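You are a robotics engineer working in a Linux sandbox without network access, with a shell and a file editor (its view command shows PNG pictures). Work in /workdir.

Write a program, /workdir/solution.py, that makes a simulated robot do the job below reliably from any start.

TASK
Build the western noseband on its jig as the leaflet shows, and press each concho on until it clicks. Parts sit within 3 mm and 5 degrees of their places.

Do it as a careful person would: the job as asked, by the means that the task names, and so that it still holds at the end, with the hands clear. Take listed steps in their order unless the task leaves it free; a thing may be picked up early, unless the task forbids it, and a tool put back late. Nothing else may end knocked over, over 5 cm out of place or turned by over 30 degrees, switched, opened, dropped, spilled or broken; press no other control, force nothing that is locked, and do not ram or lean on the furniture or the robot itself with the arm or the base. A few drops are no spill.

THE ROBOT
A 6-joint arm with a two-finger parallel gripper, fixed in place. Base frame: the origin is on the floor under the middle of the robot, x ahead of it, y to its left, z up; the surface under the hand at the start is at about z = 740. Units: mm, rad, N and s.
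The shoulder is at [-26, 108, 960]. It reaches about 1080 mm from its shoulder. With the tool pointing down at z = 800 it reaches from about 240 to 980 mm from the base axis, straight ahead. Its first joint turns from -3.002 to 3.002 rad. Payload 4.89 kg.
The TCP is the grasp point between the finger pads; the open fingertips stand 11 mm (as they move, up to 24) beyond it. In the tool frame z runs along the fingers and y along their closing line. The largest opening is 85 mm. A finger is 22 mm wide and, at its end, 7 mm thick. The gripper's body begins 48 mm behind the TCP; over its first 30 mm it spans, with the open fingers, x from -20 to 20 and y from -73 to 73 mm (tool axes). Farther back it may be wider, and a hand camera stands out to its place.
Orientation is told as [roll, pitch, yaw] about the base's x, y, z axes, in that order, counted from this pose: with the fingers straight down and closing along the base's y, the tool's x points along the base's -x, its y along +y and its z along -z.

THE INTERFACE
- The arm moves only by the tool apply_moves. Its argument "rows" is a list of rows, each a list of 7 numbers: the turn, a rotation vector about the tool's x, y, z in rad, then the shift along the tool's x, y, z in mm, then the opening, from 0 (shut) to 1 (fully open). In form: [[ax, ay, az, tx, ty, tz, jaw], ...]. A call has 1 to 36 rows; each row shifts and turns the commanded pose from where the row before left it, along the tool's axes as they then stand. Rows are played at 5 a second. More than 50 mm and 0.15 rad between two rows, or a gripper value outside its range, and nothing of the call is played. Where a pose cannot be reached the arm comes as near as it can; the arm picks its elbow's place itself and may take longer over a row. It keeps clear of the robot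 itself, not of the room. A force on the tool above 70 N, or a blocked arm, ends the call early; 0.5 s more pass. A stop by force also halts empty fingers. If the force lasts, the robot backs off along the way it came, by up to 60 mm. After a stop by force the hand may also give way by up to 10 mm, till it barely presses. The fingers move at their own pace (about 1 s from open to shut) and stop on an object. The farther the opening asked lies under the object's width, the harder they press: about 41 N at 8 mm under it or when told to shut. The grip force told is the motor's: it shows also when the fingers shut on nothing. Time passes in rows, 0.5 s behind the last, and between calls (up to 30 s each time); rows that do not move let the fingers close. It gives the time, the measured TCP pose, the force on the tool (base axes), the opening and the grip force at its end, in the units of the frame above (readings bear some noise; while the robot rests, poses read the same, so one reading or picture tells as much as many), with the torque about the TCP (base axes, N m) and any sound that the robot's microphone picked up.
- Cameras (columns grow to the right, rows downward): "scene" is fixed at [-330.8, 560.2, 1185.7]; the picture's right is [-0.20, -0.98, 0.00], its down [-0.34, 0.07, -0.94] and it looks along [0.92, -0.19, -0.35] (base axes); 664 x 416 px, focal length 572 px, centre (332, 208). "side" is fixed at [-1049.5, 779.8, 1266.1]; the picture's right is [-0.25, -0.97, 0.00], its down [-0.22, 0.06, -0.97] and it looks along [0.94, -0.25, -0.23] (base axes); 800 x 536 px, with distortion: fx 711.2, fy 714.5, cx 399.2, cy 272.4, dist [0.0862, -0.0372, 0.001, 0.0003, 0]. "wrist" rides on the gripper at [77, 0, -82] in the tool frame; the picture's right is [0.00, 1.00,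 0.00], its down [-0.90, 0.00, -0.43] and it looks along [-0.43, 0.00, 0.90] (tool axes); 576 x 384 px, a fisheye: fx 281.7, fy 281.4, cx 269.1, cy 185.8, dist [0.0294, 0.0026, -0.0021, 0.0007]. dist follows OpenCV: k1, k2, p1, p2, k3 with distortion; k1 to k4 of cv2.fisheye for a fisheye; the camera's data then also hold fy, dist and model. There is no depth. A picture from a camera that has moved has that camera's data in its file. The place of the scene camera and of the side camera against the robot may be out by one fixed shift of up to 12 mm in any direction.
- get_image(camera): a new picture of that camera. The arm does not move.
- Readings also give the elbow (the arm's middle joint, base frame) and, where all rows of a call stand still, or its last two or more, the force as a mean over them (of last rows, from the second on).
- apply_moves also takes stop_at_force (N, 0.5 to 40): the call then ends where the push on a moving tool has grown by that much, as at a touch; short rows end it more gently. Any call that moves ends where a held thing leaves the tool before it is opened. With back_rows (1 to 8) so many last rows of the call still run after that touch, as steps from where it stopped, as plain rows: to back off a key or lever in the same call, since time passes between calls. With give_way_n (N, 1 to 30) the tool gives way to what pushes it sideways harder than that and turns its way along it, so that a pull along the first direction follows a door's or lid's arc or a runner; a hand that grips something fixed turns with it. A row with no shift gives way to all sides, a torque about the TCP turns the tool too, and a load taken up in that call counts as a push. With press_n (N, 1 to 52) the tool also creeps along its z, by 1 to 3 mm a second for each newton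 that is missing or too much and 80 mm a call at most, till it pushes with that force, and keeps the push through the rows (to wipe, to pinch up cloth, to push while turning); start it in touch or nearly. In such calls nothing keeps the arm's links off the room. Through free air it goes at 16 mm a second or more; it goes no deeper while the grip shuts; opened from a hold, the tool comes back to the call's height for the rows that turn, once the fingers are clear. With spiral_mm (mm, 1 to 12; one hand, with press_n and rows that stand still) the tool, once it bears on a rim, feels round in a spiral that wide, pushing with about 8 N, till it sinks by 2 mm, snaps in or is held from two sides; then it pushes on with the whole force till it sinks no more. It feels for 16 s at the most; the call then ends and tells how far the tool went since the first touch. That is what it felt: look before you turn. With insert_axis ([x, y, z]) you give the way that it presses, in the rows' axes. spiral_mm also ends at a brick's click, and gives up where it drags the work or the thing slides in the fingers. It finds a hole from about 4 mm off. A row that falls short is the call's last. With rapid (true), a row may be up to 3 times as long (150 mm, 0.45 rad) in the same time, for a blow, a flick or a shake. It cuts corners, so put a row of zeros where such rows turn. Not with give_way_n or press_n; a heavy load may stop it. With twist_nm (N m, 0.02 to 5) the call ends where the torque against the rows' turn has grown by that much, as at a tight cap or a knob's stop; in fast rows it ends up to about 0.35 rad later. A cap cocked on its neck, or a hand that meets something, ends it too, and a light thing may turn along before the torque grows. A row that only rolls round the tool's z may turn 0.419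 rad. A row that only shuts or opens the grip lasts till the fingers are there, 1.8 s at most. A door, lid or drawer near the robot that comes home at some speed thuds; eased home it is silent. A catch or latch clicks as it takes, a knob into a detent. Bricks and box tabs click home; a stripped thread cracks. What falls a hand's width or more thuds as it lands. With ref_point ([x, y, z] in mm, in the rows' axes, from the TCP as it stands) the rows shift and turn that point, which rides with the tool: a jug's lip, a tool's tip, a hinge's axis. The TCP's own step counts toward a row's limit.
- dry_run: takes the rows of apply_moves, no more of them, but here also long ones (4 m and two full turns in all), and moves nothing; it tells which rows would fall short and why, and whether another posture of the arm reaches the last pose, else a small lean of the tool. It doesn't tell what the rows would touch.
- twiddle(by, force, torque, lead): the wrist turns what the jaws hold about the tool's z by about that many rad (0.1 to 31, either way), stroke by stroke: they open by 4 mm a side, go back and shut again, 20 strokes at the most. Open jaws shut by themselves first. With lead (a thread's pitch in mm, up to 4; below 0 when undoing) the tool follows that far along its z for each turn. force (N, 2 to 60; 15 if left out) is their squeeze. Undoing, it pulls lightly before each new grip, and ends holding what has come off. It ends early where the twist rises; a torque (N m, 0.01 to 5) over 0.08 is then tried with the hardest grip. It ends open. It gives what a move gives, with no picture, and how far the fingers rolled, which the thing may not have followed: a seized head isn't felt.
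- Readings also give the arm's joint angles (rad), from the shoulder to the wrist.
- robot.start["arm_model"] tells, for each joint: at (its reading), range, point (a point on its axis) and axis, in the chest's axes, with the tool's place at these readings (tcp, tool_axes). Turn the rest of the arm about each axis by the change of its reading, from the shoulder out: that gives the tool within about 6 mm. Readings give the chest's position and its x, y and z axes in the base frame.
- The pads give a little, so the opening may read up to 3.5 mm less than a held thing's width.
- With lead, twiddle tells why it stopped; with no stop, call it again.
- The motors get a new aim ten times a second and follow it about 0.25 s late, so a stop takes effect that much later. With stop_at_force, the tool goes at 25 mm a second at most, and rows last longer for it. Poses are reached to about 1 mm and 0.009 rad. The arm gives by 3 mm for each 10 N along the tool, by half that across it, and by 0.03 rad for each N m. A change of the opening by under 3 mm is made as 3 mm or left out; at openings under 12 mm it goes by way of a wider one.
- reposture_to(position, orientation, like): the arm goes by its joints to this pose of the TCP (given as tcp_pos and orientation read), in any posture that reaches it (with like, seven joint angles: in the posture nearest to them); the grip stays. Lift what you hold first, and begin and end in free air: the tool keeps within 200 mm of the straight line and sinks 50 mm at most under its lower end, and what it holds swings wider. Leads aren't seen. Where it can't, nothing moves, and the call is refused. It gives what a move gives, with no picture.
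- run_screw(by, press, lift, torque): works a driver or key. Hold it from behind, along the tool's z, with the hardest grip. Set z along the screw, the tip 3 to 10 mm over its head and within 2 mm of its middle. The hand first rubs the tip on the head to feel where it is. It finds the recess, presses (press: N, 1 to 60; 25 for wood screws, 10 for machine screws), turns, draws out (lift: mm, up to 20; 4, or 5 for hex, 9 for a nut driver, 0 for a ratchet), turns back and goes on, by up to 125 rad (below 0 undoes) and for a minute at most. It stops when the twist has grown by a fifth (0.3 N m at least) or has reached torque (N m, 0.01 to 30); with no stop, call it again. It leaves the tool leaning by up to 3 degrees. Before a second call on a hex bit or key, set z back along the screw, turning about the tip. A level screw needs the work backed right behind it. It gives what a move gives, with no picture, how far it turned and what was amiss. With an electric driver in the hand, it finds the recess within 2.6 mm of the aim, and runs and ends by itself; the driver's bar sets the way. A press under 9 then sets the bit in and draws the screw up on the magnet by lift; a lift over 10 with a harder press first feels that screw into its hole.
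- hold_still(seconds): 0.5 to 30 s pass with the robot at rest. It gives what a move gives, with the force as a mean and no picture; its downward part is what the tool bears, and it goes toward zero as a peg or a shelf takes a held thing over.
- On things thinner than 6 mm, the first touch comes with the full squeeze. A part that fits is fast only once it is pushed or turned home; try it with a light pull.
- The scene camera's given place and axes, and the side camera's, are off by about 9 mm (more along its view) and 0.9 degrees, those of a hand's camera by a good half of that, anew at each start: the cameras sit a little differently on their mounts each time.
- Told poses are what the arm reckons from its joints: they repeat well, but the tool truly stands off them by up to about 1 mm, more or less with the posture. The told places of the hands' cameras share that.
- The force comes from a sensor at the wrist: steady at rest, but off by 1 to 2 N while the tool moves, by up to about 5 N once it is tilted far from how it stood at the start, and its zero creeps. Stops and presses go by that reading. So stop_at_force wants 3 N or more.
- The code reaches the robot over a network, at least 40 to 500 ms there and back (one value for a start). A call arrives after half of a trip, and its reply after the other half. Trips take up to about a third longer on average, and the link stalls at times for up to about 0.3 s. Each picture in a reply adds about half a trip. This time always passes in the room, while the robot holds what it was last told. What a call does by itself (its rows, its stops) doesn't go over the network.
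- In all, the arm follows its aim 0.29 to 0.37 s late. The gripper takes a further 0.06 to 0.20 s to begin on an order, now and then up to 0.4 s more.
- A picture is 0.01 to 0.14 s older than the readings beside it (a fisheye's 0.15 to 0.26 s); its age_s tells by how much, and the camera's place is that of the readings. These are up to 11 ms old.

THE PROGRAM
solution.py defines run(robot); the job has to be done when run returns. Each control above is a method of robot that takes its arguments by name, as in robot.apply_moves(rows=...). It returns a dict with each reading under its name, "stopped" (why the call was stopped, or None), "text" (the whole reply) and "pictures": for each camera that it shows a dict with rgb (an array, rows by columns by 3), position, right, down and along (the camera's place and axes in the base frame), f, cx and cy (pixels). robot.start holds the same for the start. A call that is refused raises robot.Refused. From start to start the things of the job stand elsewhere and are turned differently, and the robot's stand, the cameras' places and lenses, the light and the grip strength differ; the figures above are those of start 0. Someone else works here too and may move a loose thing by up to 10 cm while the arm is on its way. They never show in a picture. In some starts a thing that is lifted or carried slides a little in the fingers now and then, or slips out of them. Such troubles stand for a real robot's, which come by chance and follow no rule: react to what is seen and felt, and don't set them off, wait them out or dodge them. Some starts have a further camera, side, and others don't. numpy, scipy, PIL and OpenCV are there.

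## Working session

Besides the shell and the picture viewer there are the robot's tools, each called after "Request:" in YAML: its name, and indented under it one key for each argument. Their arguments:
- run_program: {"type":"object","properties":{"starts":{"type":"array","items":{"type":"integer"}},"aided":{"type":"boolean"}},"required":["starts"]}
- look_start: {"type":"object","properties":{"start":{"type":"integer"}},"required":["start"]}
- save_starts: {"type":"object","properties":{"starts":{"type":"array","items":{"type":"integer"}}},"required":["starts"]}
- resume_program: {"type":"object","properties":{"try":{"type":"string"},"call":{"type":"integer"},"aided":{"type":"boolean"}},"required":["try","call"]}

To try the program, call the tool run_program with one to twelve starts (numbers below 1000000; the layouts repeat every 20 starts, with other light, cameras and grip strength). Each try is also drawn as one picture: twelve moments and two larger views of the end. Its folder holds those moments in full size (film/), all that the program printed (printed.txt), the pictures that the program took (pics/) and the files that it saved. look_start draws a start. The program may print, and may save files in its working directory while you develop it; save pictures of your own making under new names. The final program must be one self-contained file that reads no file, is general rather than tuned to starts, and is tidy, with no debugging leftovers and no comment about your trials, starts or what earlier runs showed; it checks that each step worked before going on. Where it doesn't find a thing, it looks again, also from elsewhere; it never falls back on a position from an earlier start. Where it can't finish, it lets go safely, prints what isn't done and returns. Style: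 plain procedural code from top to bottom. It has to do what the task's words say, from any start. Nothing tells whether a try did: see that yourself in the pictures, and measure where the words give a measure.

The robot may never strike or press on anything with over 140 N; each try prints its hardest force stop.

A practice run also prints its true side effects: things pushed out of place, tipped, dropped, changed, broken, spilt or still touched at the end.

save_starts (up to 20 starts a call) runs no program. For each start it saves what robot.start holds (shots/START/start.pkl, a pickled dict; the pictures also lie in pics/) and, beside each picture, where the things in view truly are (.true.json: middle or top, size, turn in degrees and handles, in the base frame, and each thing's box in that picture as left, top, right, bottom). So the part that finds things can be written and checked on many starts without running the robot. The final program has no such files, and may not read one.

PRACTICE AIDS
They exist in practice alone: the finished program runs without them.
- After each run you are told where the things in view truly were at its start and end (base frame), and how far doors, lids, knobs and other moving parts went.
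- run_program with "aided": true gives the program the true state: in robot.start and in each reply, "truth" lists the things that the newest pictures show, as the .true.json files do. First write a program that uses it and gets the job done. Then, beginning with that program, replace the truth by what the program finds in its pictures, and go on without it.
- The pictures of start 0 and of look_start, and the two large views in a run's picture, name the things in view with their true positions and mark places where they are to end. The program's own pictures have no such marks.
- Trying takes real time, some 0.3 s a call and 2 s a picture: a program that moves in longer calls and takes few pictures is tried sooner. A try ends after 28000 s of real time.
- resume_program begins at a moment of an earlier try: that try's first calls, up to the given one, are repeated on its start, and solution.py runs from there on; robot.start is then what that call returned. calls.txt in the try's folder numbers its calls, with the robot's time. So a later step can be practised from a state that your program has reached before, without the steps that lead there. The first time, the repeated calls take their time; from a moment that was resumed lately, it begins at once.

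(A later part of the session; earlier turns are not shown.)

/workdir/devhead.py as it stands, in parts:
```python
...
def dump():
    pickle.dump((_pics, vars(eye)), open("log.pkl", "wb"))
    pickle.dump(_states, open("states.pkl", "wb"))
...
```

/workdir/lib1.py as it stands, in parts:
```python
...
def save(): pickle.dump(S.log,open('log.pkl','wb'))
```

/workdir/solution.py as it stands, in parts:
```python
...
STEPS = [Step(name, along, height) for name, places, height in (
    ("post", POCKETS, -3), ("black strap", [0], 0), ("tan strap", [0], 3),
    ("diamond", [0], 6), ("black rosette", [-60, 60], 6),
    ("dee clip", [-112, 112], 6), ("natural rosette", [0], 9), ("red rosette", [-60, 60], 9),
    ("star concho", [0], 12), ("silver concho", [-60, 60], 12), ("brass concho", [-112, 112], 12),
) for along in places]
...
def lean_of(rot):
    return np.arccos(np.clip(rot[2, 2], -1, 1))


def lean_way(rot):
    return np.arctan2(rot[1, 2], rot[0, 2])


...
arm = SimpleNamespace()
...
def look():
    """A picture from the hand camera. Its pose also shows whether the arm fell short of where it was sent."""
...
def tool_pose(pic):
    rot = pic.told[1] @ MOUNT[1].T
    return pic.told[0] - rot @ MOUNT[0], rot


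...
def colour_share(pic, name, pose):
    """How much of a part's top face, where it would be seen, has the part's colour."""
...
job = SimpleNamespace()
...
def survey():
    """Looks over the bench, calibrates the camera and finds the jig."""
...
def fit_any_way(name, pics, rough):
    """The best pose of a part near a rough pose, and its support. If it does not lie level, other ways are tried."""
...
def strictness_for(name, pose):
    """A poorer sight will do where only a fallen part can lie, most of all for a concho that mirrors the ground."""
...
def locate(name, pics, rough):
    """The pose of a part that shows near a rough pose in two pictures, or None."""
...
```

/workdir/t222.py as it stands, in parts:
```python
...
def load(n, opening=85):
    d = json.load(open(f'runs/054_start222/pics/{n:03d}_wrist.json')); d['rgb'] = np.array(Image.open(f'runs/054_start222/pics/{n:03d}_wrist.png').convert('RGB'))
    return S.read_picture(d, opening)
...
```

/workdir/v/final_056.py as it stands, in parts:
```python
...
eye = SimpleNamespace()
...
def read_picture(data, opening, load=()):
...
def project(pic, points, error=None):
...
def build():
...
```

View /workdir/v/end_d.png

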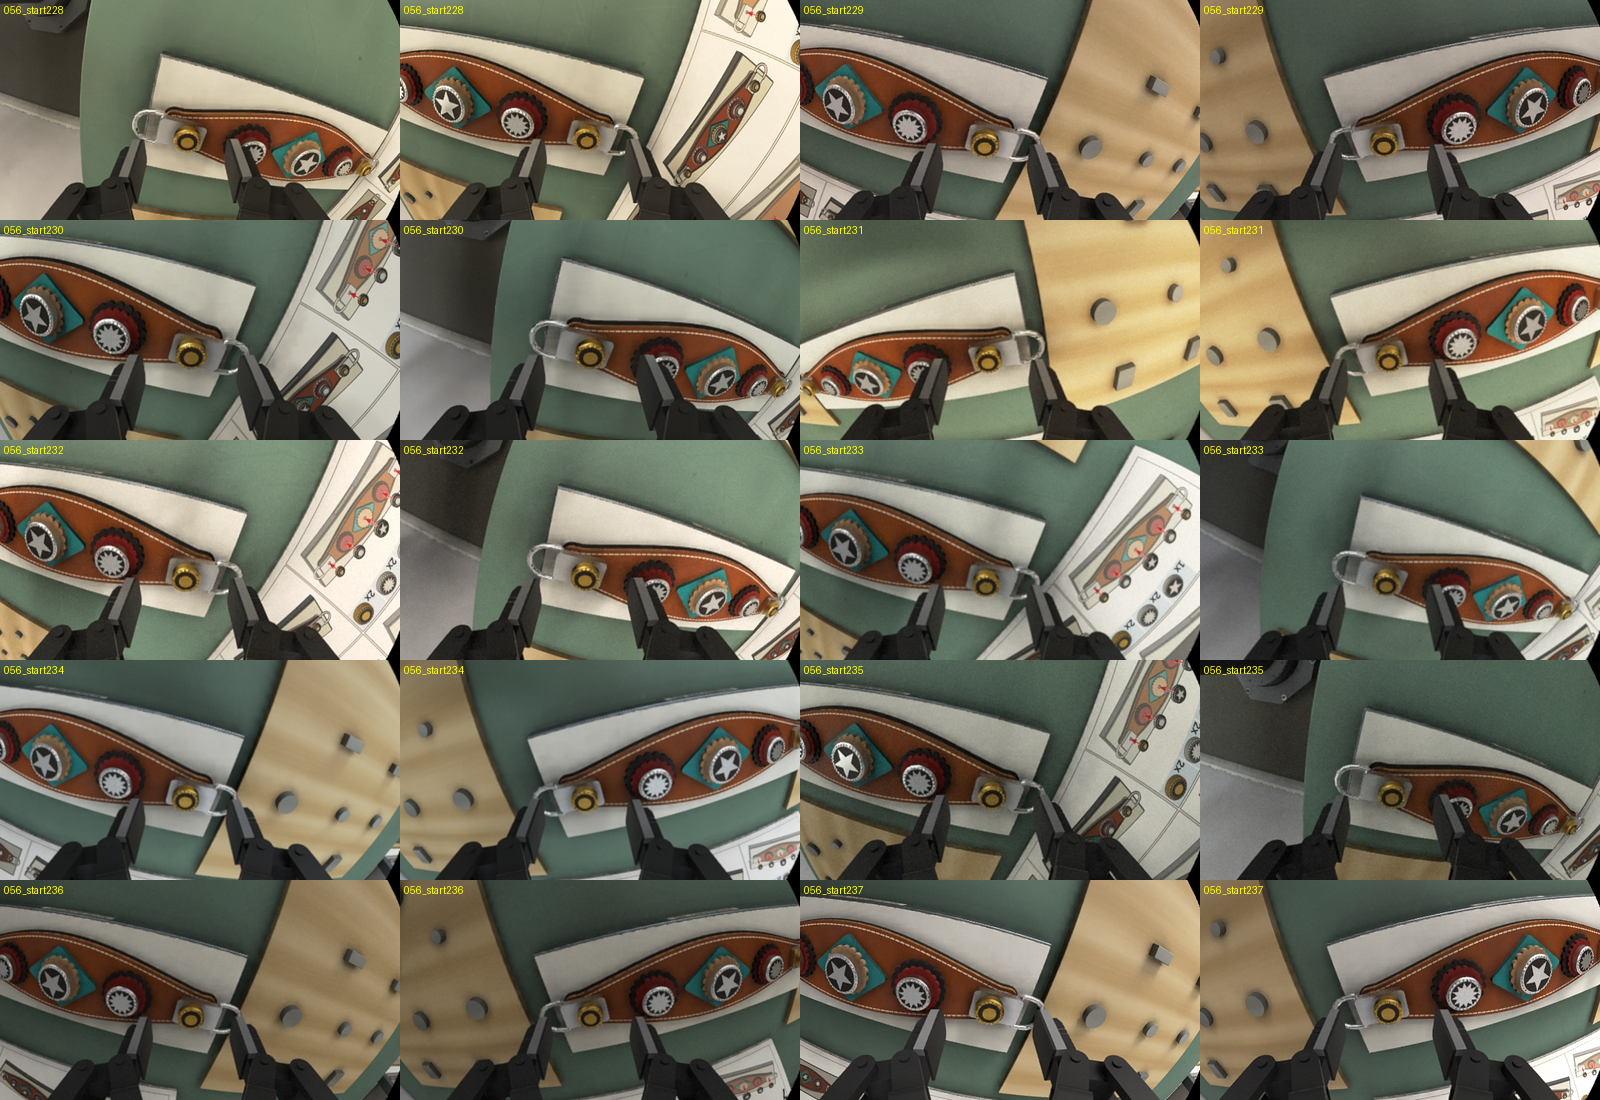

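Request:
run_program:
  starts: [238,239,240,241,242,243,244,245,246,247]

```text
start 238: the program ran to its end; ended at 1206 s after 626 calls; force stops 0; side effects: none; picture: runs/057_start238/film.png
truly, at the start (base frame, mm): noseband jig middle [605.0, 421.0, 750.0], turned -45.0 degrees; rivet post middle [167.0, 590.0, 750.0], turned 27.0 degrees; rivet post middle [366.0, 439.0, 759.0], turned 159.0 degrees; rivet post middle [326.0, 532.0, 759.0], turned -122.0 degrees; rivet post middle [216.0, 522.0, 745.0], turned 142.0 degrees; rivet post middle [357.0, 477.0, 759.0], turned 118.0 degrees; black backing strap middle [448.0, 695.0, 760.0], turned -45.0 degrees; tan stitched strap middle [879.0, 264.0, 760.0], turned -45.0 degrees; turquoise diamond middle [818.0, 203.0, 759.0], turned -45.0 degrees; black rosette middle [322.0, 699.0, 759.0], turned -45.0 degrees; black rosette middle [749.0, 272.0, 759.0], turned -45.0 degrees; red rosette middle [387.0, 634.0, 759.0], turned -45.0 degrees; red rosette middle [887.0, 134.0, 759.0], turned -45.0 degrees; natural rosette middle [452.0, 569.0, 759.0], turned -45.0 degrees; dee clip middle [295.0, 616.0, 761.0], turned -45.0 degrees; dee clip middle [373.0, 538.0, 761.0], turned -45.0 degrees
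truly, at the end (base frame, mm): noseband jig middle [605.0, 421.0, 750.0], turned -45.0 degrees; rivet post middle [526.0, 500.0, 767.0], turned -5.0 degrees; rivet post middle [684.0, 342.0, 767.0], turned 133.0 degrees; rivet post middle [605.0, 421.0, 767.0], turned -148.0 degrees; rivet post middle [563.0, 463.0, 767.0], turned -4.0 degrees; rivet post middle [647.0, 378.0, 767.0], turned 173.0 degrees; black backing strap middle [605.0, 421.0, 762.0], turned -45.0 degrees; tan stitched strap middle [606.0, 421.0, 765.0], turned -45.0 degrees; turquoise diamond middle [606.0, 421.0, 768.0], turned 134.0 degrees; black rosette middle [648.0, 379.0, 768.0], turned -144.0 degrees; black rosette middle [563.0, 463.0, 768.0], turned -106.0 degrees; red rosette middle [563.0, 463.0, 771.0], turned -166.0 degrees; red rosette middle [647.0, 378.0, 771.0], turned -85.0 degrees; natural rosette middle [605.0, 421.0, 771.0], turned -144.0 degrees; dee clip middle [515.0, 511.0, 770.0], turned 134.0 degrees; dee clip middle [694.0, 331.0, 770.0], turned -46.0 degrees
post: the fingers missed the part
The noseband is complete.

start 239: the program ran to its end; ended at 632 s after 342 calls; force stops 0; side effects: none; picture: runs/057_start239/film.png
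truly, at the start (base frame, mm): noseband jig middle [605.0, 421.0, 750.0], turned -45.0 degrees; rivet post middle [308.0, 553.0, 759.0], turned -140.0 degrees; rivet post middle [248.0, 547.0, 759.0], turned 41.0 degrees; rivet post middle [179.0, 580.0, 750.0], turned -31.0 degrees; rivet post middle [313.0, 462.0, 759.0], turned -152.0 degrees; rivet post middle [349.0, 443.0, 759.0], turned 161.0 degrees; black backing strap middle [448.0, 695.0, 760.0], turned -45.0 degrees; tan stitched strap middle [881.0, 244.0, 760.0], turned -46.0 degrees; turquoise diamond middle [820.0, 184.0, 759.0], turned -46.0 degrees; black rosette middle [322.0, 699.0, 759.0], turned -45.0 degrees; black rosette middle [751.0, 254.0, 759.0], turned -46.0 degrees; red rosette middle [387.0, 634.0, 759.0], turned -45.0 degrees; red rosette middle [888.0, 113.0, 759.0], turned -46.0 degrees; natural rosette middle [452.0, 569.0, 759.0], turned -45.0 degrees; dee clip middle [295.0, 616.0, 761.0], turned -45.0 degrees; dee clip middle [373.0, 538.0, 761.0], turned -45.0 degrees
truly, at the end (base frame, mm): noseband jig middle [605.0, 421.0, 750.0], turned -45.0 degrees; rivet post middle [604.0, 421.0, 767.0], turned -169.0 degrees; rivet post middle [562.0, 464.0, 767.0], turned 4.0 degrees; rivet post middle [525.0, 500.0, 767.0], turned -53.0 degrees; rivet post middle [646.0, 378.0, 767.0], turned 180.0 degrees; rivet post middle [683.0, 341.0, 767.0], turned 133.0 degrees; black backing strap middle [604.0, 421.0, 762.0], turned -45.0 degrees; tan stitched strap middle [604.0, 420.0, 765.0], turned -45.0 degrees; turquoise diamond middle [818.0, 201.0, 771.0], turned -30.0 degrees; black rosette middle [322.0, 699.0, 759.0], turned -45.0 degrees; black rosette middle [763.0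, 265.0, 757.0], turned -40.0 degrees; red rosette middle [387.0, 634.0, 759.0], turned -45.0 degrees; red rosette middle [888.0, 113.0, 759.0], turned -46.0 degrees; natural rosette middle [452.0, 569.0, 759.0], turned -45.0 degrees; dee clip middle [295.0, 616.0, 761.0], turned -45.0 degrees; dee clip middle [373.0, 538.0, 761.0], turned -45.0 degrees
post: the part slipped out of the fingers
tan strap: the part slipped out of the fingers
tan strap: the part slipped out of the fingers
Stopped: no diamond was found. Not done: diamond, black rosette, black rosette, dee clip, dee clip, natural rosette, red rosette, red rosette, star concho, silver concho, silver concho, brass concho, brass concho

start 240: the program ran to its end; ended at 1228 s after 613 calls; force stops 0; side effects: none; picture: runs/057_start240/film.png
truly, at the start (base frame, mm): noseband jig middle [621.0, 322.0, 750.0], turned 21.0 degrees; rivet post middle [294.0, 460.0, 750.0], turned -148.0 degrees; rivet post middle [443.0, 462.0, 759.0], turned 118.0 degrees; rivet post middle [284.0, 610.0, 759.0], turned 47.0 degrees; rivet post middle [375.0, 397.0, 759.0], turned 37.0 degrees; rivet post middle [426.0, 426.0, 759.0], turned -33.0 degrees; black backing strap middle [483.0, 660.0, 760.0], turned -45.0 degrees; tan stitched strap middle [908.0, 212.0, 760.0], turned -42.0 degrees; turquoise diamond middle [850.0, 148.0, 759.0], turned -42.0 degrees; black rosette middle [357.0, 664.0, 759.0], turned -45.0 degrees; black rosette middle [778.0, 214.0, 759.0], turned -42.0 degrees; red rosette middle [422.0, 599.0, 759.0], turned -45.0 degrees; red rosette middle [923.0, 83.0, 759.0], turned -42.0 degrees; natural rosette middle [487.0, 534.0, 759.0], turned -45.0 degrees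; dee clip middle [330.0, 580.0, 761.0], turned -45.0 degrees; dee clip middle [408.0, 503.0, 761.0], turned -45.0 degrees
truly, at the end (base frame, mm): noseband jig middle [621.0, 322.0, 750.0], turned 21.0 degrees; rivet post middle [565.0, 301.0, 767.0], turned -180.0 degrees; rivet post middle [678.0, 344.0, 767.0], turned 96.0 degrees; rivet post middle [517.0, 283.0, 767.0], turned 9.0 degrees; rivet post middle [622.0, 322.0, 767.0], turned 14.0 degrees; rivet post middle [726.0, 362.0, 767.0], turned -56.0 degrees; black backing strap middle [622.0, 322.0, 762.0], turned 21.0 degrees; tan stitched strap middle [621.0, 323.0, 765.0], turned 21.0 degrees; turquoise diamond middle [622.0, 322.0, 768.0], turned 21.0 degrees; black rosette middle [678.0, 344.0, 768.0], turned -98.0 degrees; black rosette middle [565.0, 301.0, 768.0], turned -38.0 degrees; red rosette middle [565.0, 301.0, 771.0], turned -77.0 degrees; red rosette middle [678.0, 344.0, 771.0], turned -39.0 degrees; natural rosette middle [622.0, 322.0, 771.0], turned -59.0 degrees; dee clip middle [740.0, 367.0, 770.0], turned 20.0 degrees; dee clip middle [502.0, 278.0, 770.0], turned -160.0 degrees
post: the part slipped out of the fingers
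diamond: the part slipped out of the fingers
The noseband is complete.

start 241: the program ran to its end; ended at 1018 s after 601 calls; force stops 0; side effects: none; picture: runs/057_start241/film.png
truly, at the start (base frame, mm): noseband jig middle [605.0, 562.0, 750.0], turned -45.0 degrees; rivet post middle [201.0, 691.0, 750.0], turned 1.0 degrees; rivet post middle [245.0, 786.0, 759.0], turned -67.0 degrees; rivet post middle [311.0, 693.0, 759.0], turned -60.0 degrees; rivet post middle [332.0, 611.0, 759.0], turned -108.0 degrees; rivet post middle [380.0, 615.0, 759.0], turned -180.0 degrees; black backing strap middle [448.0, 837.0, 760.0], turned -45.0 degrees; tan stitched strap middle [888.0, 367.0, 760.0], turned -48.0 degrees; turquoise diamond middle [824.0, 310.0, 759.0], turned -48.0 degrees; black rosette middle [322.0, 841.0, 759.0], turned -45.0 degrees; black rosette middle [759.0, 383.0, 759.0], turned -48.0 degrees; red rosette middle [387.0, 776.0, 759.0], turned -45.0 degrees; red rosette middle [889.0, 237.0, 759.0], turned -48.0 degrees; natural rosette middle [452.0, 711.0, 759.0], turned -45.0 degrees; dee clip middle [295.0, 757.0, 761.0], turned -45.0 degrees; dee clip middle [373.0, 679.0, 761.0], turned -45.0 degrees
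truly, at the end (base frame, mm): noseband jig middle [605.0, 562.0, 750.0], turned -45.0 degrees; rivet post middle [525.0, 642.0, 767.0], turned -23.0 degrees; rivet post middle [562.0, 605.0, 767.0], turned -94.0 degrees; rivet post middle [605.0, 563.0, 767.0], turned -5.0 degrees; rivet post middle [648.0, 520.0, 767.0], turned -132.0 degrees; rivet post middle [684.0, 483.0, 767.0], turned 158.0 degrees; black backing strap middle [605.0, 562.0, 762.0], turned -45.0 degrees; tan stitched strap middle [605.0, 562.0, 765.0], turned -45.0 degrees; turquoise diamond middle [605.0, 563.0, 768.0], turned -45.0 degrees; black rosette middle [647.0, 520.0, 768.0], turned -143.0 degrees; black rosette middle [562.0, 605.0, 768.0], turned 54.0 degrees; red rosette middle [647.0, 520.0, 771.0], turned -143.0 degrees; red rosette middle [562.0, 605.0, 771.0], turned 55.0 degrees; natural rosette middle [605.0, 563.0, 771.0], turned 36.0 degrees; dee clip middle [514.0, 652.0, 770.0], turned 136.0 degrees; dee clip middle [695.0, 472.0, 770.0], turned -45.0 degrees
post: the fingers missed the part
The noseband is complete.

start 242: the program ran to its end; ended at 1023 s after 617 calls; force stops 0; side effects: none; picture: runs/057_start242/film.png
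truly, at the start (base frame, mm): noseband jig middle [593.0, 501.0, 750.0], turned 36.0 degrees; rivet post middle [244.0, 640.0, 745.0], turned 148.0 degrees; rivet post middle [224.0, 726.0, 759.0], turned 28.0 degrees; rivet post middle [331.0, 560.0, 750.0], turned 18.0 degrees; rivet post middle [317.0, 649.0, 759.0], turned -172.0 degrees; rivet post middle [289.0, 701.0, 759.0], turned -147.0 degrees; black backing strap middle [448.0, 837.0, 760.0], turned -45.0 degrees; tan stitched strap middle [854.0, 405.0, 760.0], turned -44.0 degrees; turquoise diamond middle [794.0, 343.0, 759.0], turned -44.0 degrees; black rosette middle [322.0, 841.0, 759.0], turned -45.0 degrees; black rosette middle [724.0, 412.0, 759.0], turned -44.0 degrees; red rosette middle [387.0, 776.0, 759.0], turned -45.0 degrees; red rosette middle [865.0, 275.0, 759.0], turned -44.0 degrees; natural rosette middle [452.0, 711.0, 759.0], turned -45.0 degrees; dee clip middle [295.0, 757.0, 761.0], turned -45.0 degrees; dee clip middle [373.0, 679.0, 761.0], turned -45.0 degrees
truly, at the end (base frame, mm): noseband jig middle [593.0, 501.0, 750.0], turned 36.0 degrees; rivet post middle [544.0, 466.0, 767.0], turned 1.0 degrees; rivet post middle [503.0, 435.0, 767.0], turned -4.0 degrees; rivet post middle [684.0, 567.0, 767.0], turned 0.0 degrees; rivet post middle [642.0, 536.0, 767.0], turned 162.0 degrees; rivet post middle [593.0, 501.0, 767.0], turned -176.0 degrees; black backing strap middle [593.0, 501.0, 762.0], turned 36.0 degrees; tan stitched strap middle [593.0, 501.0, 765.0], turned 36.0 degrees; turquoise diamond middle [593.0, 501.0, 768.0], turned 35.0 degrees; black rosette middle [641.0, 536.0, 768.0], turned -63.0 degrees; black rosette middle [544.0, 466.0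, 768.0], turned -46.0 degrees; red rosette middle [642.0, 536.0, 771.0], turned -62.0 degrees; red rosette middle [545.0, 466.0, 771.0], turned -45.0 degrees; natural rosette middle [593.0, 501.0, 771.0], turned -63.0 degrees; dee clip middle [696.0, 576.0, 770.0], turned 35.0 degrees; dee clip middle [490.0, 426.0, 770.0], turned -144.0 degrees
The noseband is complete.

start 243: the program ran to its end; ended at 1743 s after 829 calls; force stops 0; side effects: none; picture: runs/057_start243/film.png
truly, at the start (base frame, mm): noseband jig middle [668.0, 351.0, 750.0], turned -115.0 degrees; rivet post middle [322.0, 500.0, 750.0], turned -70.0 degrees; rivet post middle [367.0, 443.0, 745.0], turned -72.0 degrees; rivet post middle [272.0, 605.0, 759.0], turned -113.0 degrees; rivet post middle [470.0, 468.0, 759.0], turned 143.0 degrees; rivet post middle [412.0, 496.0, 759.0], turned -80.0 degrees; black backing strap middle [518.0, 695.0, 760.0], turned -45.0 degrees; tan stitched strap middle [950.0, 264.0, 760.0], turned -45.0 degrees; turquoise diamond middle [889.0, 203.0, 759.0], turned -45.0 degrees; black rosette middle [392.0, 699.0, 759.0], turned -45.0 degrees; black rosette middle [820.0, 272.0, 759.0], turned -45.0 degrees; red rosette middle [458.0, 634.0, 759.0], turned -45.0 degrees; red rosette middle [958.0, 134.0, 759.0], turned -45.0 degrees; natural rosette middle [523.0, 569.0, 759.0], turned -45.0 degrees; dee clip middle [366.0, 616.0, 761.0], turned -45.0 degrees; dee clip middle [443.0, 538.0, 761.0], turned -45.0 degrees
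truly, at the end (base frame, mm): noseband jig middle [668.0, 351.0, 750.0], turned -115.0 degrees; rivet post middle [694.0, 405.0, 767.0], turned -82.0 degrees; rivet post middle [668.0, 351.0, 767.0], turned -105.0 degrees; rivet post middle [716.0, 452.0, 767.0], turned -149.0 degrees; rivet post middle [620.0, 249.0, 767.0], turned 121.0 degrees; rivet post middle [643.0, 297.0, 767.0], turned -105.0 degrees; black backing strap middle [668.0, 351.0, 762.0], turned -115.0 degrees; tan stitched strap middle [669.0, 351.0, 765.0], turned -115.0 degrees; turquoise diamond middle [669.0, 351.0, 768.0], turned -116.0 degrees; black rosette middle [643.0, 297.0, 768.0], turned -54.0 degrees; black rosette middle [694.0, 405.0, 768.0], turned -16.0 degrees; red rosette middle [643.0, 297.0, 771.0], turned -54.0 degrees; red rosette middle [694.0, 406.0, 771.0], turned 26.0 degrees; natural rosette middle [669.0, 351.0, 771.0], turned -35.0 degrees; dee clip middle [613.0, 235.0, 770.0], turned -115.0 degrees; dee clip middle [722.0, 465.0, 770.0], turned 65.0 degrees
post: the part slipped out of the fingers
post: the part slipped out of the fingers
silver concho: the part slipped out of the fingers
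Stopped: no silver concho was found. Not done: silver concho, brass concho, brass concho

start 244: the program ran to its end; ended at 1428 s after 699 calls; force stops 0; side effects: none; picture: runs/057_start244/film.png
truly, at the start (base frame, mm): noseband jig middle [596.0, 383.0, 750.0], turned 51.0 degrees; rivet post middle [154.0, 589.0, 745.0], turned 78.0 degrees; rivet post middle [361.0, 515.0, 759.0], turned 33.0 degrees; rivet post middle [248.0, 498.0, 745.0], turned 77.0 degrees; rivet post middle [211.0, 672.0, 759.0], turned -140.0 degrees; rivet post middle [279.0, 593.0, 759.0], turned -164.0 degrees; black backing strap middle [412.0, 730.0, 760.0], turned -45.0 degrees; tan stitched strap middle [840.0, 274.0, 760.0], turned -45.0 degrees; turquoise diamond middle [779.0, 214.0, 759.0], turned -45.0 degrees; black rosette middle [286.0, 735.0, 759.0], turned -45.0 degrees; black rosette middle [710.0, 283.0, 759.0], turned -45.0 degrees; red rosette middle [351.0, 670.0, 759.0], turned -45.0 degrees; red rosette middle [849.0, 144.0, 759.0], turned -45.0 degrees; natural rosette middle [416.0, 605.0, 759.0], turned -45.0 degrees; dee clip middle [260.0, 651.0, 761.0], turned -45.0 degrees; dee clip middle [337.0, 573.0, 761.0], turned -45.0 degrees
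truly, at the end (base frame, mm): noseband jig middle [596.0, 383.0, 750.0], turned 51.0 degrees; rivet post middle [527.0, 295.0, 767.0], turned 102.0 degrees; rivet post middle [597.0, 383.0, 767.0], turned 8.0 degrees; rivet post middle [634.0, 429.0, 767.0], turned 104.0 degrees; rivet post middle [559.0, 336.0, 767.0], turned 176.0 degrees; rivet post middle [667.0, 470.0, 767.0], turned 156.0 degrees; black backing strap middle [597.0, 382.0, 762.0], turned -129.0 degrees; tan stitched strap middle [596.0, 383.0, 765.0], turned -129.0 degrees; turquoise diamond middle [597.0, 383.0, 768.0], turned -129.0 degrees; black rosette middle [635.0, 429.0, 768.0], turned -48.0 degrees; black rosette middle [559.0, 336.0, 768.0], turned -30.0 degrees; red rosette middle [560.0, 336.0, 771.0], turned -48.0 degrees; red rosette middle [635.0, 430.0, 771.0], turned -7.0 degrees; natural rosette middle [597.0, 383.0, 771.0], turned -47.0 degrees; dee clip middle [676.0, 482.0, 770.0], turned 52.0 degrees; dee clip middle [517.0, 283.0, 770.0], turned -129.0 degrees
The noseband is complete.

start 245: the program ran to its end; ended at 1136 s after 656 calls; force stops 0; side effects: none; picture: runs/057_start245/film.png
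truly, at the start (base frame, mm): noseband jig middle [640.0, 456.0, 750.0], turned -45.0 degrees; rivet post middle [227.0, 598.0, 752.0], turned 176.0 degrees; rivet post middle [327.0, 497.0, 750.0], turned -166.0 degrees; rivet post middle [304.0, 542.0, 759.0], turned 74.0 degrees; rivet post middle [441.0, 512.0, 759.0], turned -86.0 degrees; rivet post middle [266.0, 669.0, 759.0], turned -100.0 degrees; black backing strap middle [483.0, 730.0, 760.0], turned -45.0 degrees; tan stitched strap middle [917.0, 276.0, 760.0], turned -46.0 degrees; turquoise diamond middle [855.0, 217.0, 759.0], turned -46.0 degrees; black rosette middle [357.0, 735.0, 759.0], turned -45.0 degrees; black rosette middle [787.0, 288.0, 759.0], turned -46.0 degrees; red rosette middle [422.0, 670.0, 759.0], turned -45.0 degrees; red rosette middle [923.0, 146.0, 759.0], turned -46.0 degrees; natural rosette middle [487.0, 605.0, 759.0], turned -45.0 degrees; dee clip middle [330.0, 651.0, 761.0], turned -45.0 degrees; dee clip middle [408.0, 573.0, 761.0], turned -45.0 degrees
truly, at the end (base frame, mm): noseband jig middle [640.0, 456.0, 750.0], turned -45.0 degrees; rivet post middle [561.0, 536.0, 767.0], turned 87.0 degrees; rivet post middle [683.0, 414.0, 767.0], turned -111.0 degrees; rivet post middle [641.0, 456.0, 767.0], turned 45.0 degrees; rivet post middle [719.0, 377.0, 767.0], turned -110.0 degrees; rivet post middle [598.0, 499.0, 767.0], turned -129.0 degrees; black backing strap middle [640.0, 457.0, 762.0], turned -45.0 degrees; tan stitched strap middle [640.0, 456.0, 765.0], turned -45.0 degrees; turquoise diamond middle [640.0, 456.0, 768.0], turned 134.0 degrees; black rosette middle [683.0, 414.0, 768.0], turned -145.0 degrees; black rosette middle [598.0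, 499.0, 768.0], turned -106.0 degrees; red rosette middle [598.0, 498.0, 771.0], turned -144.0 degrees; red rosette middle [683.0, 414.0, 771.0], turned -84.0 degrees; natural rosette middle [641.0, 457.0, 771.0], turned -145.0 degrees; dee clip middle [549.0, 547.0, 770.0], turned 136.0 degrees; dee clip middle [730.0, 367.0, 770.0], turned -45.0 degrees
post: the fingers missed the part
black strap: the part slipped out of the fingers
brass concho: the part slipped out of the fingers
The noseband is complete.

start 246: the program ran to its end; ended at 1217 s after 616 calls; force stops 0; side effects: none; picture: runs/057_start246/film.png
truly, at the start (base frame, mm): noseband jig middle [605.0, 491.0, 750.0], turned -45.0 degrees; rivet post middle [210.0, 675.0, 759.0], turned -45.0 degrees; rivet post middle [355.0, 511.0, 759.0], turned -8.0 degrees; rivet post middle [202.0, 611.0, 745.0], turned 76.0 degrees; rivet post middle [267.0, 606.0, 759.0], turned 133.0 degrees; rivet post middle [231.0, 708.0, 759.0], turned 32.0 degrees; black backing strap middle [448.0, 766.0, 760.0], turned -45.0 degrees; tan stitched strap middle [870.0, 304.0, 760.0], turned -44.0 degrees; turquoise diamond middle [810.0, 243.0, 759.0], turned -44.0 degrees; black rosette middle [322.0, 770.0, 759.0], turned -45.0 degrees; black rosette middle [740.0, 312.0, 759.0], turned -44.0 degrees; red rosette middle [387.0, 705.0, 759.0], turned -45.0 degrees; red rosette middle [880.0, 174.0, 759.0], turned -44.0 degrees; natural rosette middle [452.0, 640.0, 759.0], turned -45.0 degrees; dee clip middle [295.0, 686.0, 761.0], turned -45.0 degrees; dee clip middle [373.0, 609.0, 761.0], turned -45.0 degrees
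truly, at the end (base frame, mm): noseband jig middle [605.0, 491.0, 750.0], turned -45.0 degrees; rivet post middle [526.0, 571.0, 767.0], turned -72.0 degrees; rivet post middle [685.0, 412.0, 767.0], turned -34.0 degrees; rivet post middle [605.0, 491.0, 767.0], turned 107.0 degrees; rivet post middle [648.0, 449.0, 767.0], turned 100.0 degrees; rivet post middle [563.0, 534.0, 767.0], turned 2.0 degrees; black backing strap middle [605.0, 492.0, 762.0], turned -45.0 degrees; tan stitched strap middle [605.0, 491.0, 765.0], turned -45.0 degrees; turquoise diamond middle [605.0, 491.0, 768.0], turned 135.0 degrees; black rosette middle [648.0, 449.0, 768.0], turned -164.0 degrees; black rosette middle [562.0, 534.0, 768.0], turned 74.0 degrees; red rosette middle [562.0, 534.0, 771.0], turned 36.0 degrees; red rosette middle [648.0, 449.0, 771.0], turned -84.0 degrees; natural rosette middle [605.0, 491.0, 771.0], turned -144.0 degrees; dee clip middle [515.0, 581.0, 770.0], turned 136.0 degrees; dee clip middle [695.0, 401.0, 770.0], turned -47.0 degrees
The noseband is complete.

start 247: the program ran to its end; ended at 1148 s after 636 calls; force stops 0; side effects: none; picture: runs/057_start247/film.png
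truly, at the start (base frame, mm): noseband jig middle [675.0, 421.0, 750.0], turned -45.0 degrees; rivet post middle [376.0, 433.0, 745.0], turned -46.0 degrees; rivet post middle [288.0, 535.0, 750.0], turned 57.0 degrees; rivet post middle [451.0, 458.0, 759.0], turned 45.0 degrees; rivet post middle [236.0, 578.0, 745.0], turned 78.0 degrees; rivet post middle [320.0, 561.0, 759.0], turned -176.0 degrees; black backing strap middle [518.0, 695.0, 760.0], turned -45.0 degrees; tan stitched strap middle [950.0, 264.0, 760.0], turned -45.0 degrees; turquoise diamond middle [889.0, 203.0, 759.0], turned -45.0 degrees; black rosette middle [392.0, 699.0, 759.0], turned -45.0 degrees; black rosette middle [820.0, 272.0, 759.0], turned -45.0 degrees; red rosette middle [458.0, 634.0, 759.0], turned -45.0 degrees; red rosette middle [958.0, 134.0, 759.0], turned -45.0 degrees; natural rosette middle [523.0, 569.0, 759.0], turned -45.0 degrees; dee clip middle [366.0, 616.0, 761.0], turned -45.0 degrees; dee clip middle [443.0, 538.0, 761.0], turned -45.0 degrees
truly, at the end (base frame, mm): noseband jig middle [675.0, 421.0, 750.0], turned -45.0 degrees; rivet post middle [718.0, 378.0, 767.0], turned 177.0 degrees; rivet post middle [634.0, 463.0, 767.0], turned 29.0 degrees; rivet post middle [755.0, 342.0, 767.0], turned 21.0 degrees; rivet post middle [597.0, 500.0, 767.0], turned 103.0 degrees; rivet post middle [676.0, 421.0, 767.0], turned 153.0 degrees; black backing strap middle [676.0, 421.0, 762.0], turned -45.0 degrees; tan stitched strap middle [675.0, 421.0, 765.0], turned -45.0 degrees; turquoise diamond middle [676.0, 420.0, 768.0], turned 135.0 degrees; black rosette middle [718.0, 378.0, 768.0], turned -144.0 degrees; black rosette middle [634.0,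 463.0, 768.0], turned -125.0 degrees; red rosette middle [634.0, 463.0, 771.0], turned -143.0 degrees; red rosette middle [718.0, 378.0, 771.0], turned -84.0 degrees; natural rosette middle [676.0, 420.0, 771.0], turned -125.0 degrees; dee clip middle [765.0, 331.0, 770.0], turned -45.0 degrees; dee clip middle [586.0, 511.0, 770.0], turned 135.0 degrees
The noseband is complete.
```

```bash
cd /workdir
ls runs/057_start239/pics | grep png | tail -45 | tr '\n' ' '
```

```text
253_wrist.png 266_wrist.png 268_wrist.png 271_wrist.png 273_wrist.png 286_wrist.png 288_wrist.png 290_wrist.png 292_wrist.png 304_wrist.png 312_wrist.png 314_wrist.png 316_wrist.png 318_wrist.png 320_wrist.png 323_wrist.png 325_wrist.png 328_wrist.png 330_wrist.png 332_wrist.png 334_wrist.png 336_wrist.png 338_wrist.png 341_wrist.png 343_wrist.png 345_wrist.png 347_wrist.png 350_wrist.png 352_wrist.png 355_wrist.png 357_wrist.png 359_wrist.png 361_wrist.png 363_wrist.png 365_wrist.png 369_wrist.png 371_wrist.png 373_wrist.png 375_wrist.png 377_wrist.png 379_wrist.png 381_wrist.png 383_wrist.png 386_wrist.png 388_wrist.png 
```

View /workdir/runs/057_start239/film.png

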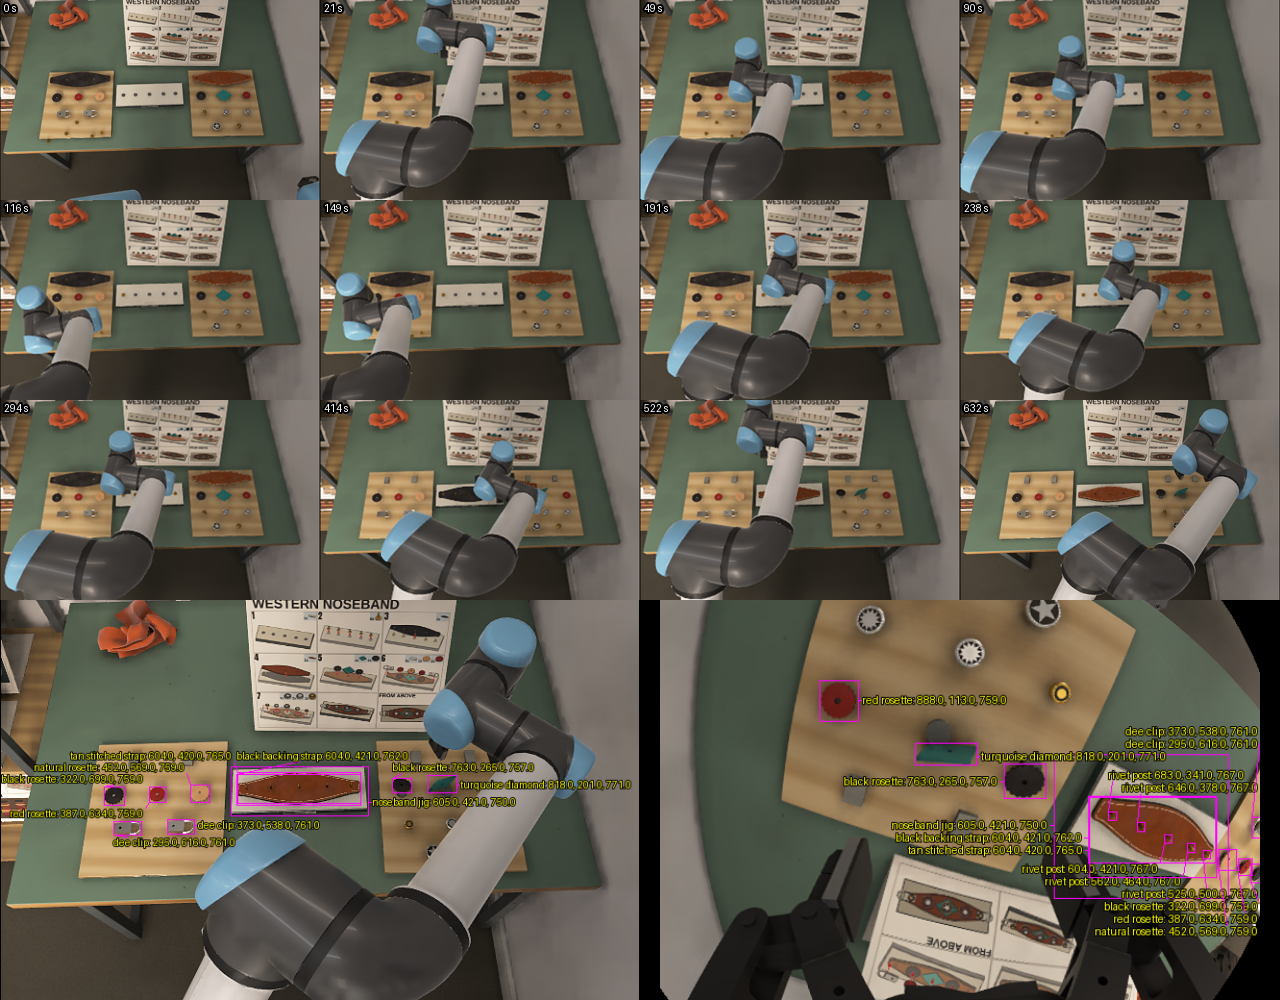

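View /workdir/runs/057_start243/film.png

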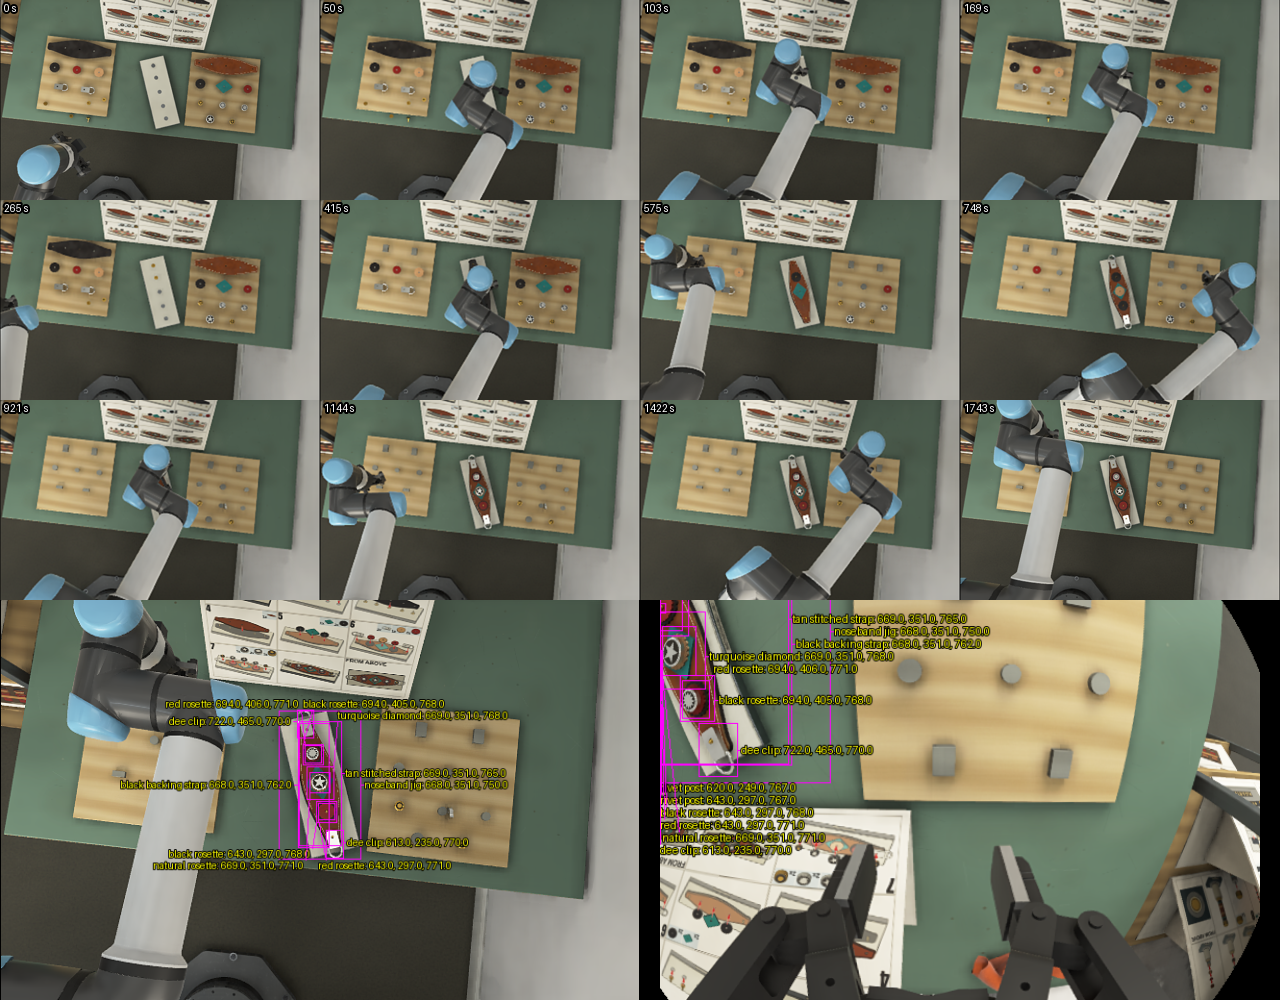

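```bash
cd /workdir && cat > near.py <<'EOF'
# near.py run x y z first out : crops round a point from every picture of a run that shows it
import sys, glob, json, numpy as np, importlib.util
from PIL import Image, ImageDraw
spec = importlib.util.spec_from_file_location('sol', 'v/final_056.py'); S = importlib.util.module_from_spec(spec); sys.modules['sol'] = S; spec.loader.exec_module(S)
S.eye.error = np.zeros(6)
run, P, first, out = sys.argv[1], np.array(sys.argv[2:5], float), int(sys.argv[5]), sys.argv[6]
tiles = []
for p in sorted(glob.glob(run + '/pics/*wrist.png')):
    n = int(p.split('/')[-1].split('_')[0])
    if n < first: continue
    d = json.load(open(p[:-3] + 'json')); im = Image.open(p).convert('RGB'); d['rgb'] = np.zeros((4, 4, 3))
    pic = S.read_picture(d, 85); u = S.project(pic, P); dist = np.linalg.norm(pic.told[0] - P)
    if 20 < u[0] < 556 and 20 < u[1] < 300 and dist < float(sys.argv[7]):
        r = 281 * 45 / dist
        t = im.crop((u[0]-r, u[1]-r, u[0]+r, u[1]+r)).resize((160, 160), Image.LANCZOS)
        ImageDraw.Draw(t).text((2, 2), f'{n} d{dist:.0f}', fill=(255, 0, 0)); tiles.append(t)
C = 9; sheet = Image.new('RGB', (160*C, 160*((len(tiles)+C-1)//C)))
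for k, t in enumerate(tiles): sheet.paste(t, (k % C*160, k//C*160))
sheet.save(out); print(len(tiles))
EOF
python3 near.py runs/057_start239 818 201 771 260 v/n239.png 360; python3 near.py runs/057_start243 845 130 757 560 v/n243.png 290
```

```text
21
48
```

View /workdir/v/n239.png

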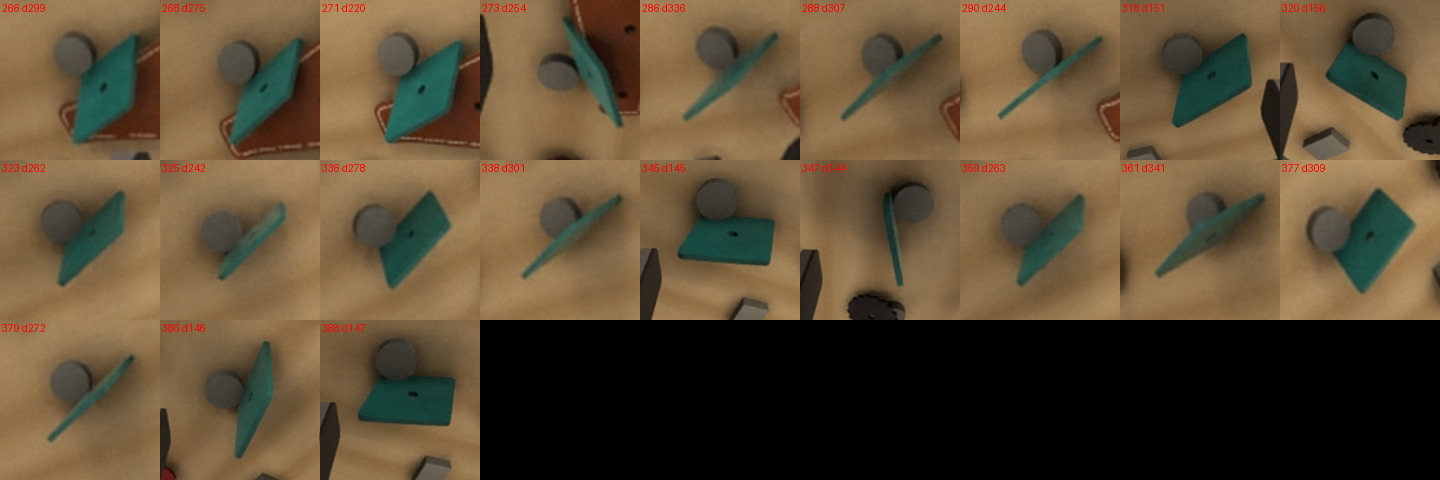

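View /workdir/v/n243.png

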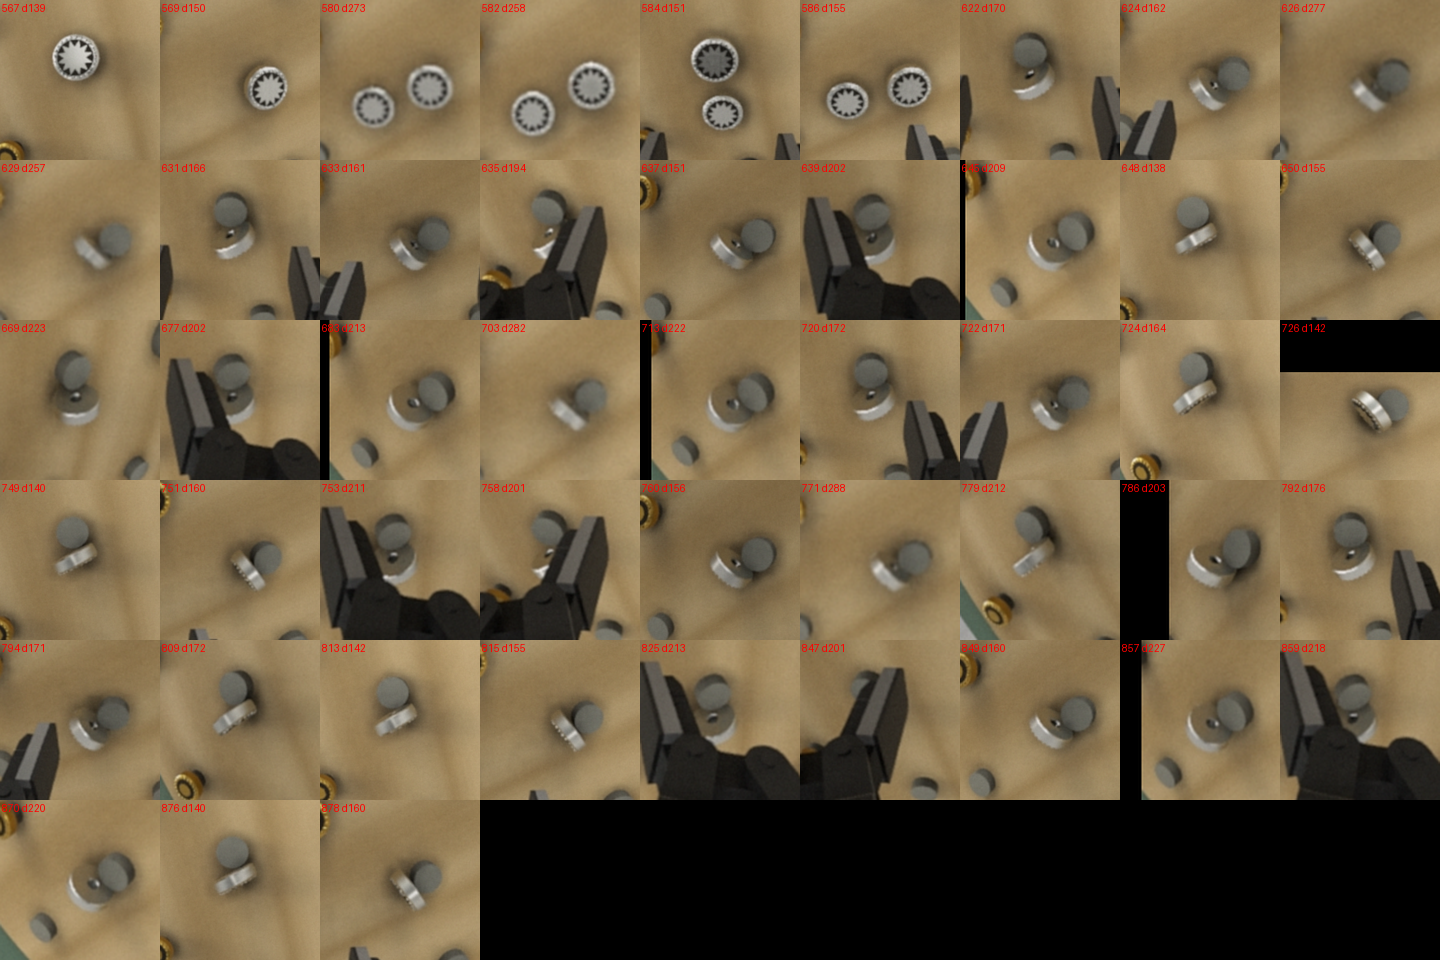

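```bash
cd /workdir && cat > replay.py <<'EOF'
"""Offline helpers: load a build, replay a run's survey from its saved pictures, load pictures by number."""
import sys, os, glob, json, pickle, importlib.util, numpy as np
from PIL import Image
np.set_printoptions(precision=2, suppress=True)
def module(path):
    spec = importlib.util.spec_from_file_location('sol', path); S = importlib.util.module_from_spec(spec); sys.modules['sol'] = S; spec.loader.exec_module(S); return S
def data(run, n):
    d = json.load(open(f'/workdir/runs/{run}/pics/{n:03d}_wrist.json')); d['rgb'] = np.array(Image.open(f'/workdir/runs/{run}/pics/{n:03d}_wrist.png').convert('RGB')); return d
def numbers(run):
    return sorted(int(p.split('/')[-1].split('_')[0]) for p in glob.glob(f'/workdir/runs/{run}/pics/*wrist.png'))
def state(S, run):
    f = f'/workdir/v/state_{run}.pkl'
    S.arm.pivot = np.array([-26., 108.])
    if not os.path.exists(f):
        ns = [n for n in numbers(run) if n > 0]
        if len(ns) != open(f'/workdir/runs/{run}/calls.txt').read().count('get_image'): ns = ns[len(ns) - open(f'/workdir/runs/{run}/calls.txt').read().count('get_image'):]
        it = iter(ns); keep = S.move, S.look, S.look_at
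        S.move = lambda *a, **k: False
        S.look = lambda: S.read_picture(data(run, next(it)), 85)
        S.look_at = lambda *a, **k: S.look()
        S.eye.error, S.eye.cast = np.zeros(6), None
        S.job.bench, S.job.done, S.job.emptied, S.job.homes = S.BENCH_Z, [], [], {}
        S.job.upset = S.job.shaken = False
        S.survey(); S.move, S.look, S.look_at = keep
        pickle.dump((vars(S.eye), {k: v for k, v in vars(S.job).items() if k != 'pics'}), open(f, 'wb'))
    e, j = pickle.load(open(f, 'rb')); vars(S.eye).update(e); vars(S.job).update(j)
def brief(S, pose):
    return None if pose is None else f'{pose[0].round(1)} lean {np.degrees(S.lean_of(pose[1])):.0f} way {np.degrees(S.lean_way(pose[1])):.0f}'
EOF
cat > t243.py <<'EOF'
from replay import *
S = module(sys.argv[1]); run = '057_start243'; state(S, run)
print(S.job.jig[0], S.eye.error)
S.job.done = S.STEPS[:17]; S.job.step = S.STEPS[17]; S.job.upset = True; S.job.strictness = 1.0
name = 'silver concho'
for a, b in ((622, 624), (631, 633), (648, 650), (720, 722), (724, 726), (749, 751), (792, 794), (813, 815), (876, 878)):
    pics = [S.read_picture(data(run, n), 54.4) for n in (a, b)]
    rough = np.r_[S.tool_pose(pics[1])[0][:2], S.job.bench + S.STAND], np.eye(3)
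    pose, support = S.fit_any_way(name, pics, rough)
    print(a, 'rough', rough[0].round(), brief(S, pose), f'sup {support:.2f} col {max(S.colour_share(p, name, pose) for p in pics):.2f} strict {S.strictness_for(name, pose)}', 'ACCEPT' if S.locate(name, pics, rough) else '')
EOF
time python3 t243.py solution.py
```

```text
[669.14 351.04 760.13] [ 2.78 -3.37 -7.22  0.01  0.   -0.01]
622 rough [833. 150. 758.] [833.7 148.8 764.5] lean 180 way -0 sup 0.27 col 0.80 strict 1.0 
631 rough [835. 144. 758.] [834.2 148.  763.2] lean 180 way -0 sup 0.25 col 0.84 strict 1.0 
648 rough [887.  85. 758.] [896.4  84.2 746.1] lean 0 way 0 sup 0.24 col 0.78 strict 1.0 
720 rough [820. 143. 758.] [831.3 148.4 750.1] lean 0 way 0 sup 0.28 col 0.80 strict 1.0 
724 rough [940. 130. 758.] [956.8 133.8 747.6] lean 0 way 0 sup 0.28 col 0.77 strict 1.0 
749 rough [880.  82. 758.] [896.1  84.6 747.3] lean 0 way 0 sup 0.25 col 0.75 strict 1.0 
792 rough [819. 150. 758.] [831.8 148.  748.7] lean 0 way 0 sup 0.25 col 0.87 strict 1.0 
813 rough [879.  93. 758.] [896.1  84.4 747.2] lean 0 way 0 sup 0.26 col 0.78 strict 1.0 
876 rough [879.  81. 758.] [896.3  84.8 746.8] lean 0 way 0 sup 0.24 col 0.76 strict 1.0 
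real	1m47.232s
user	3m1.316s
sys	0m1.792s
```

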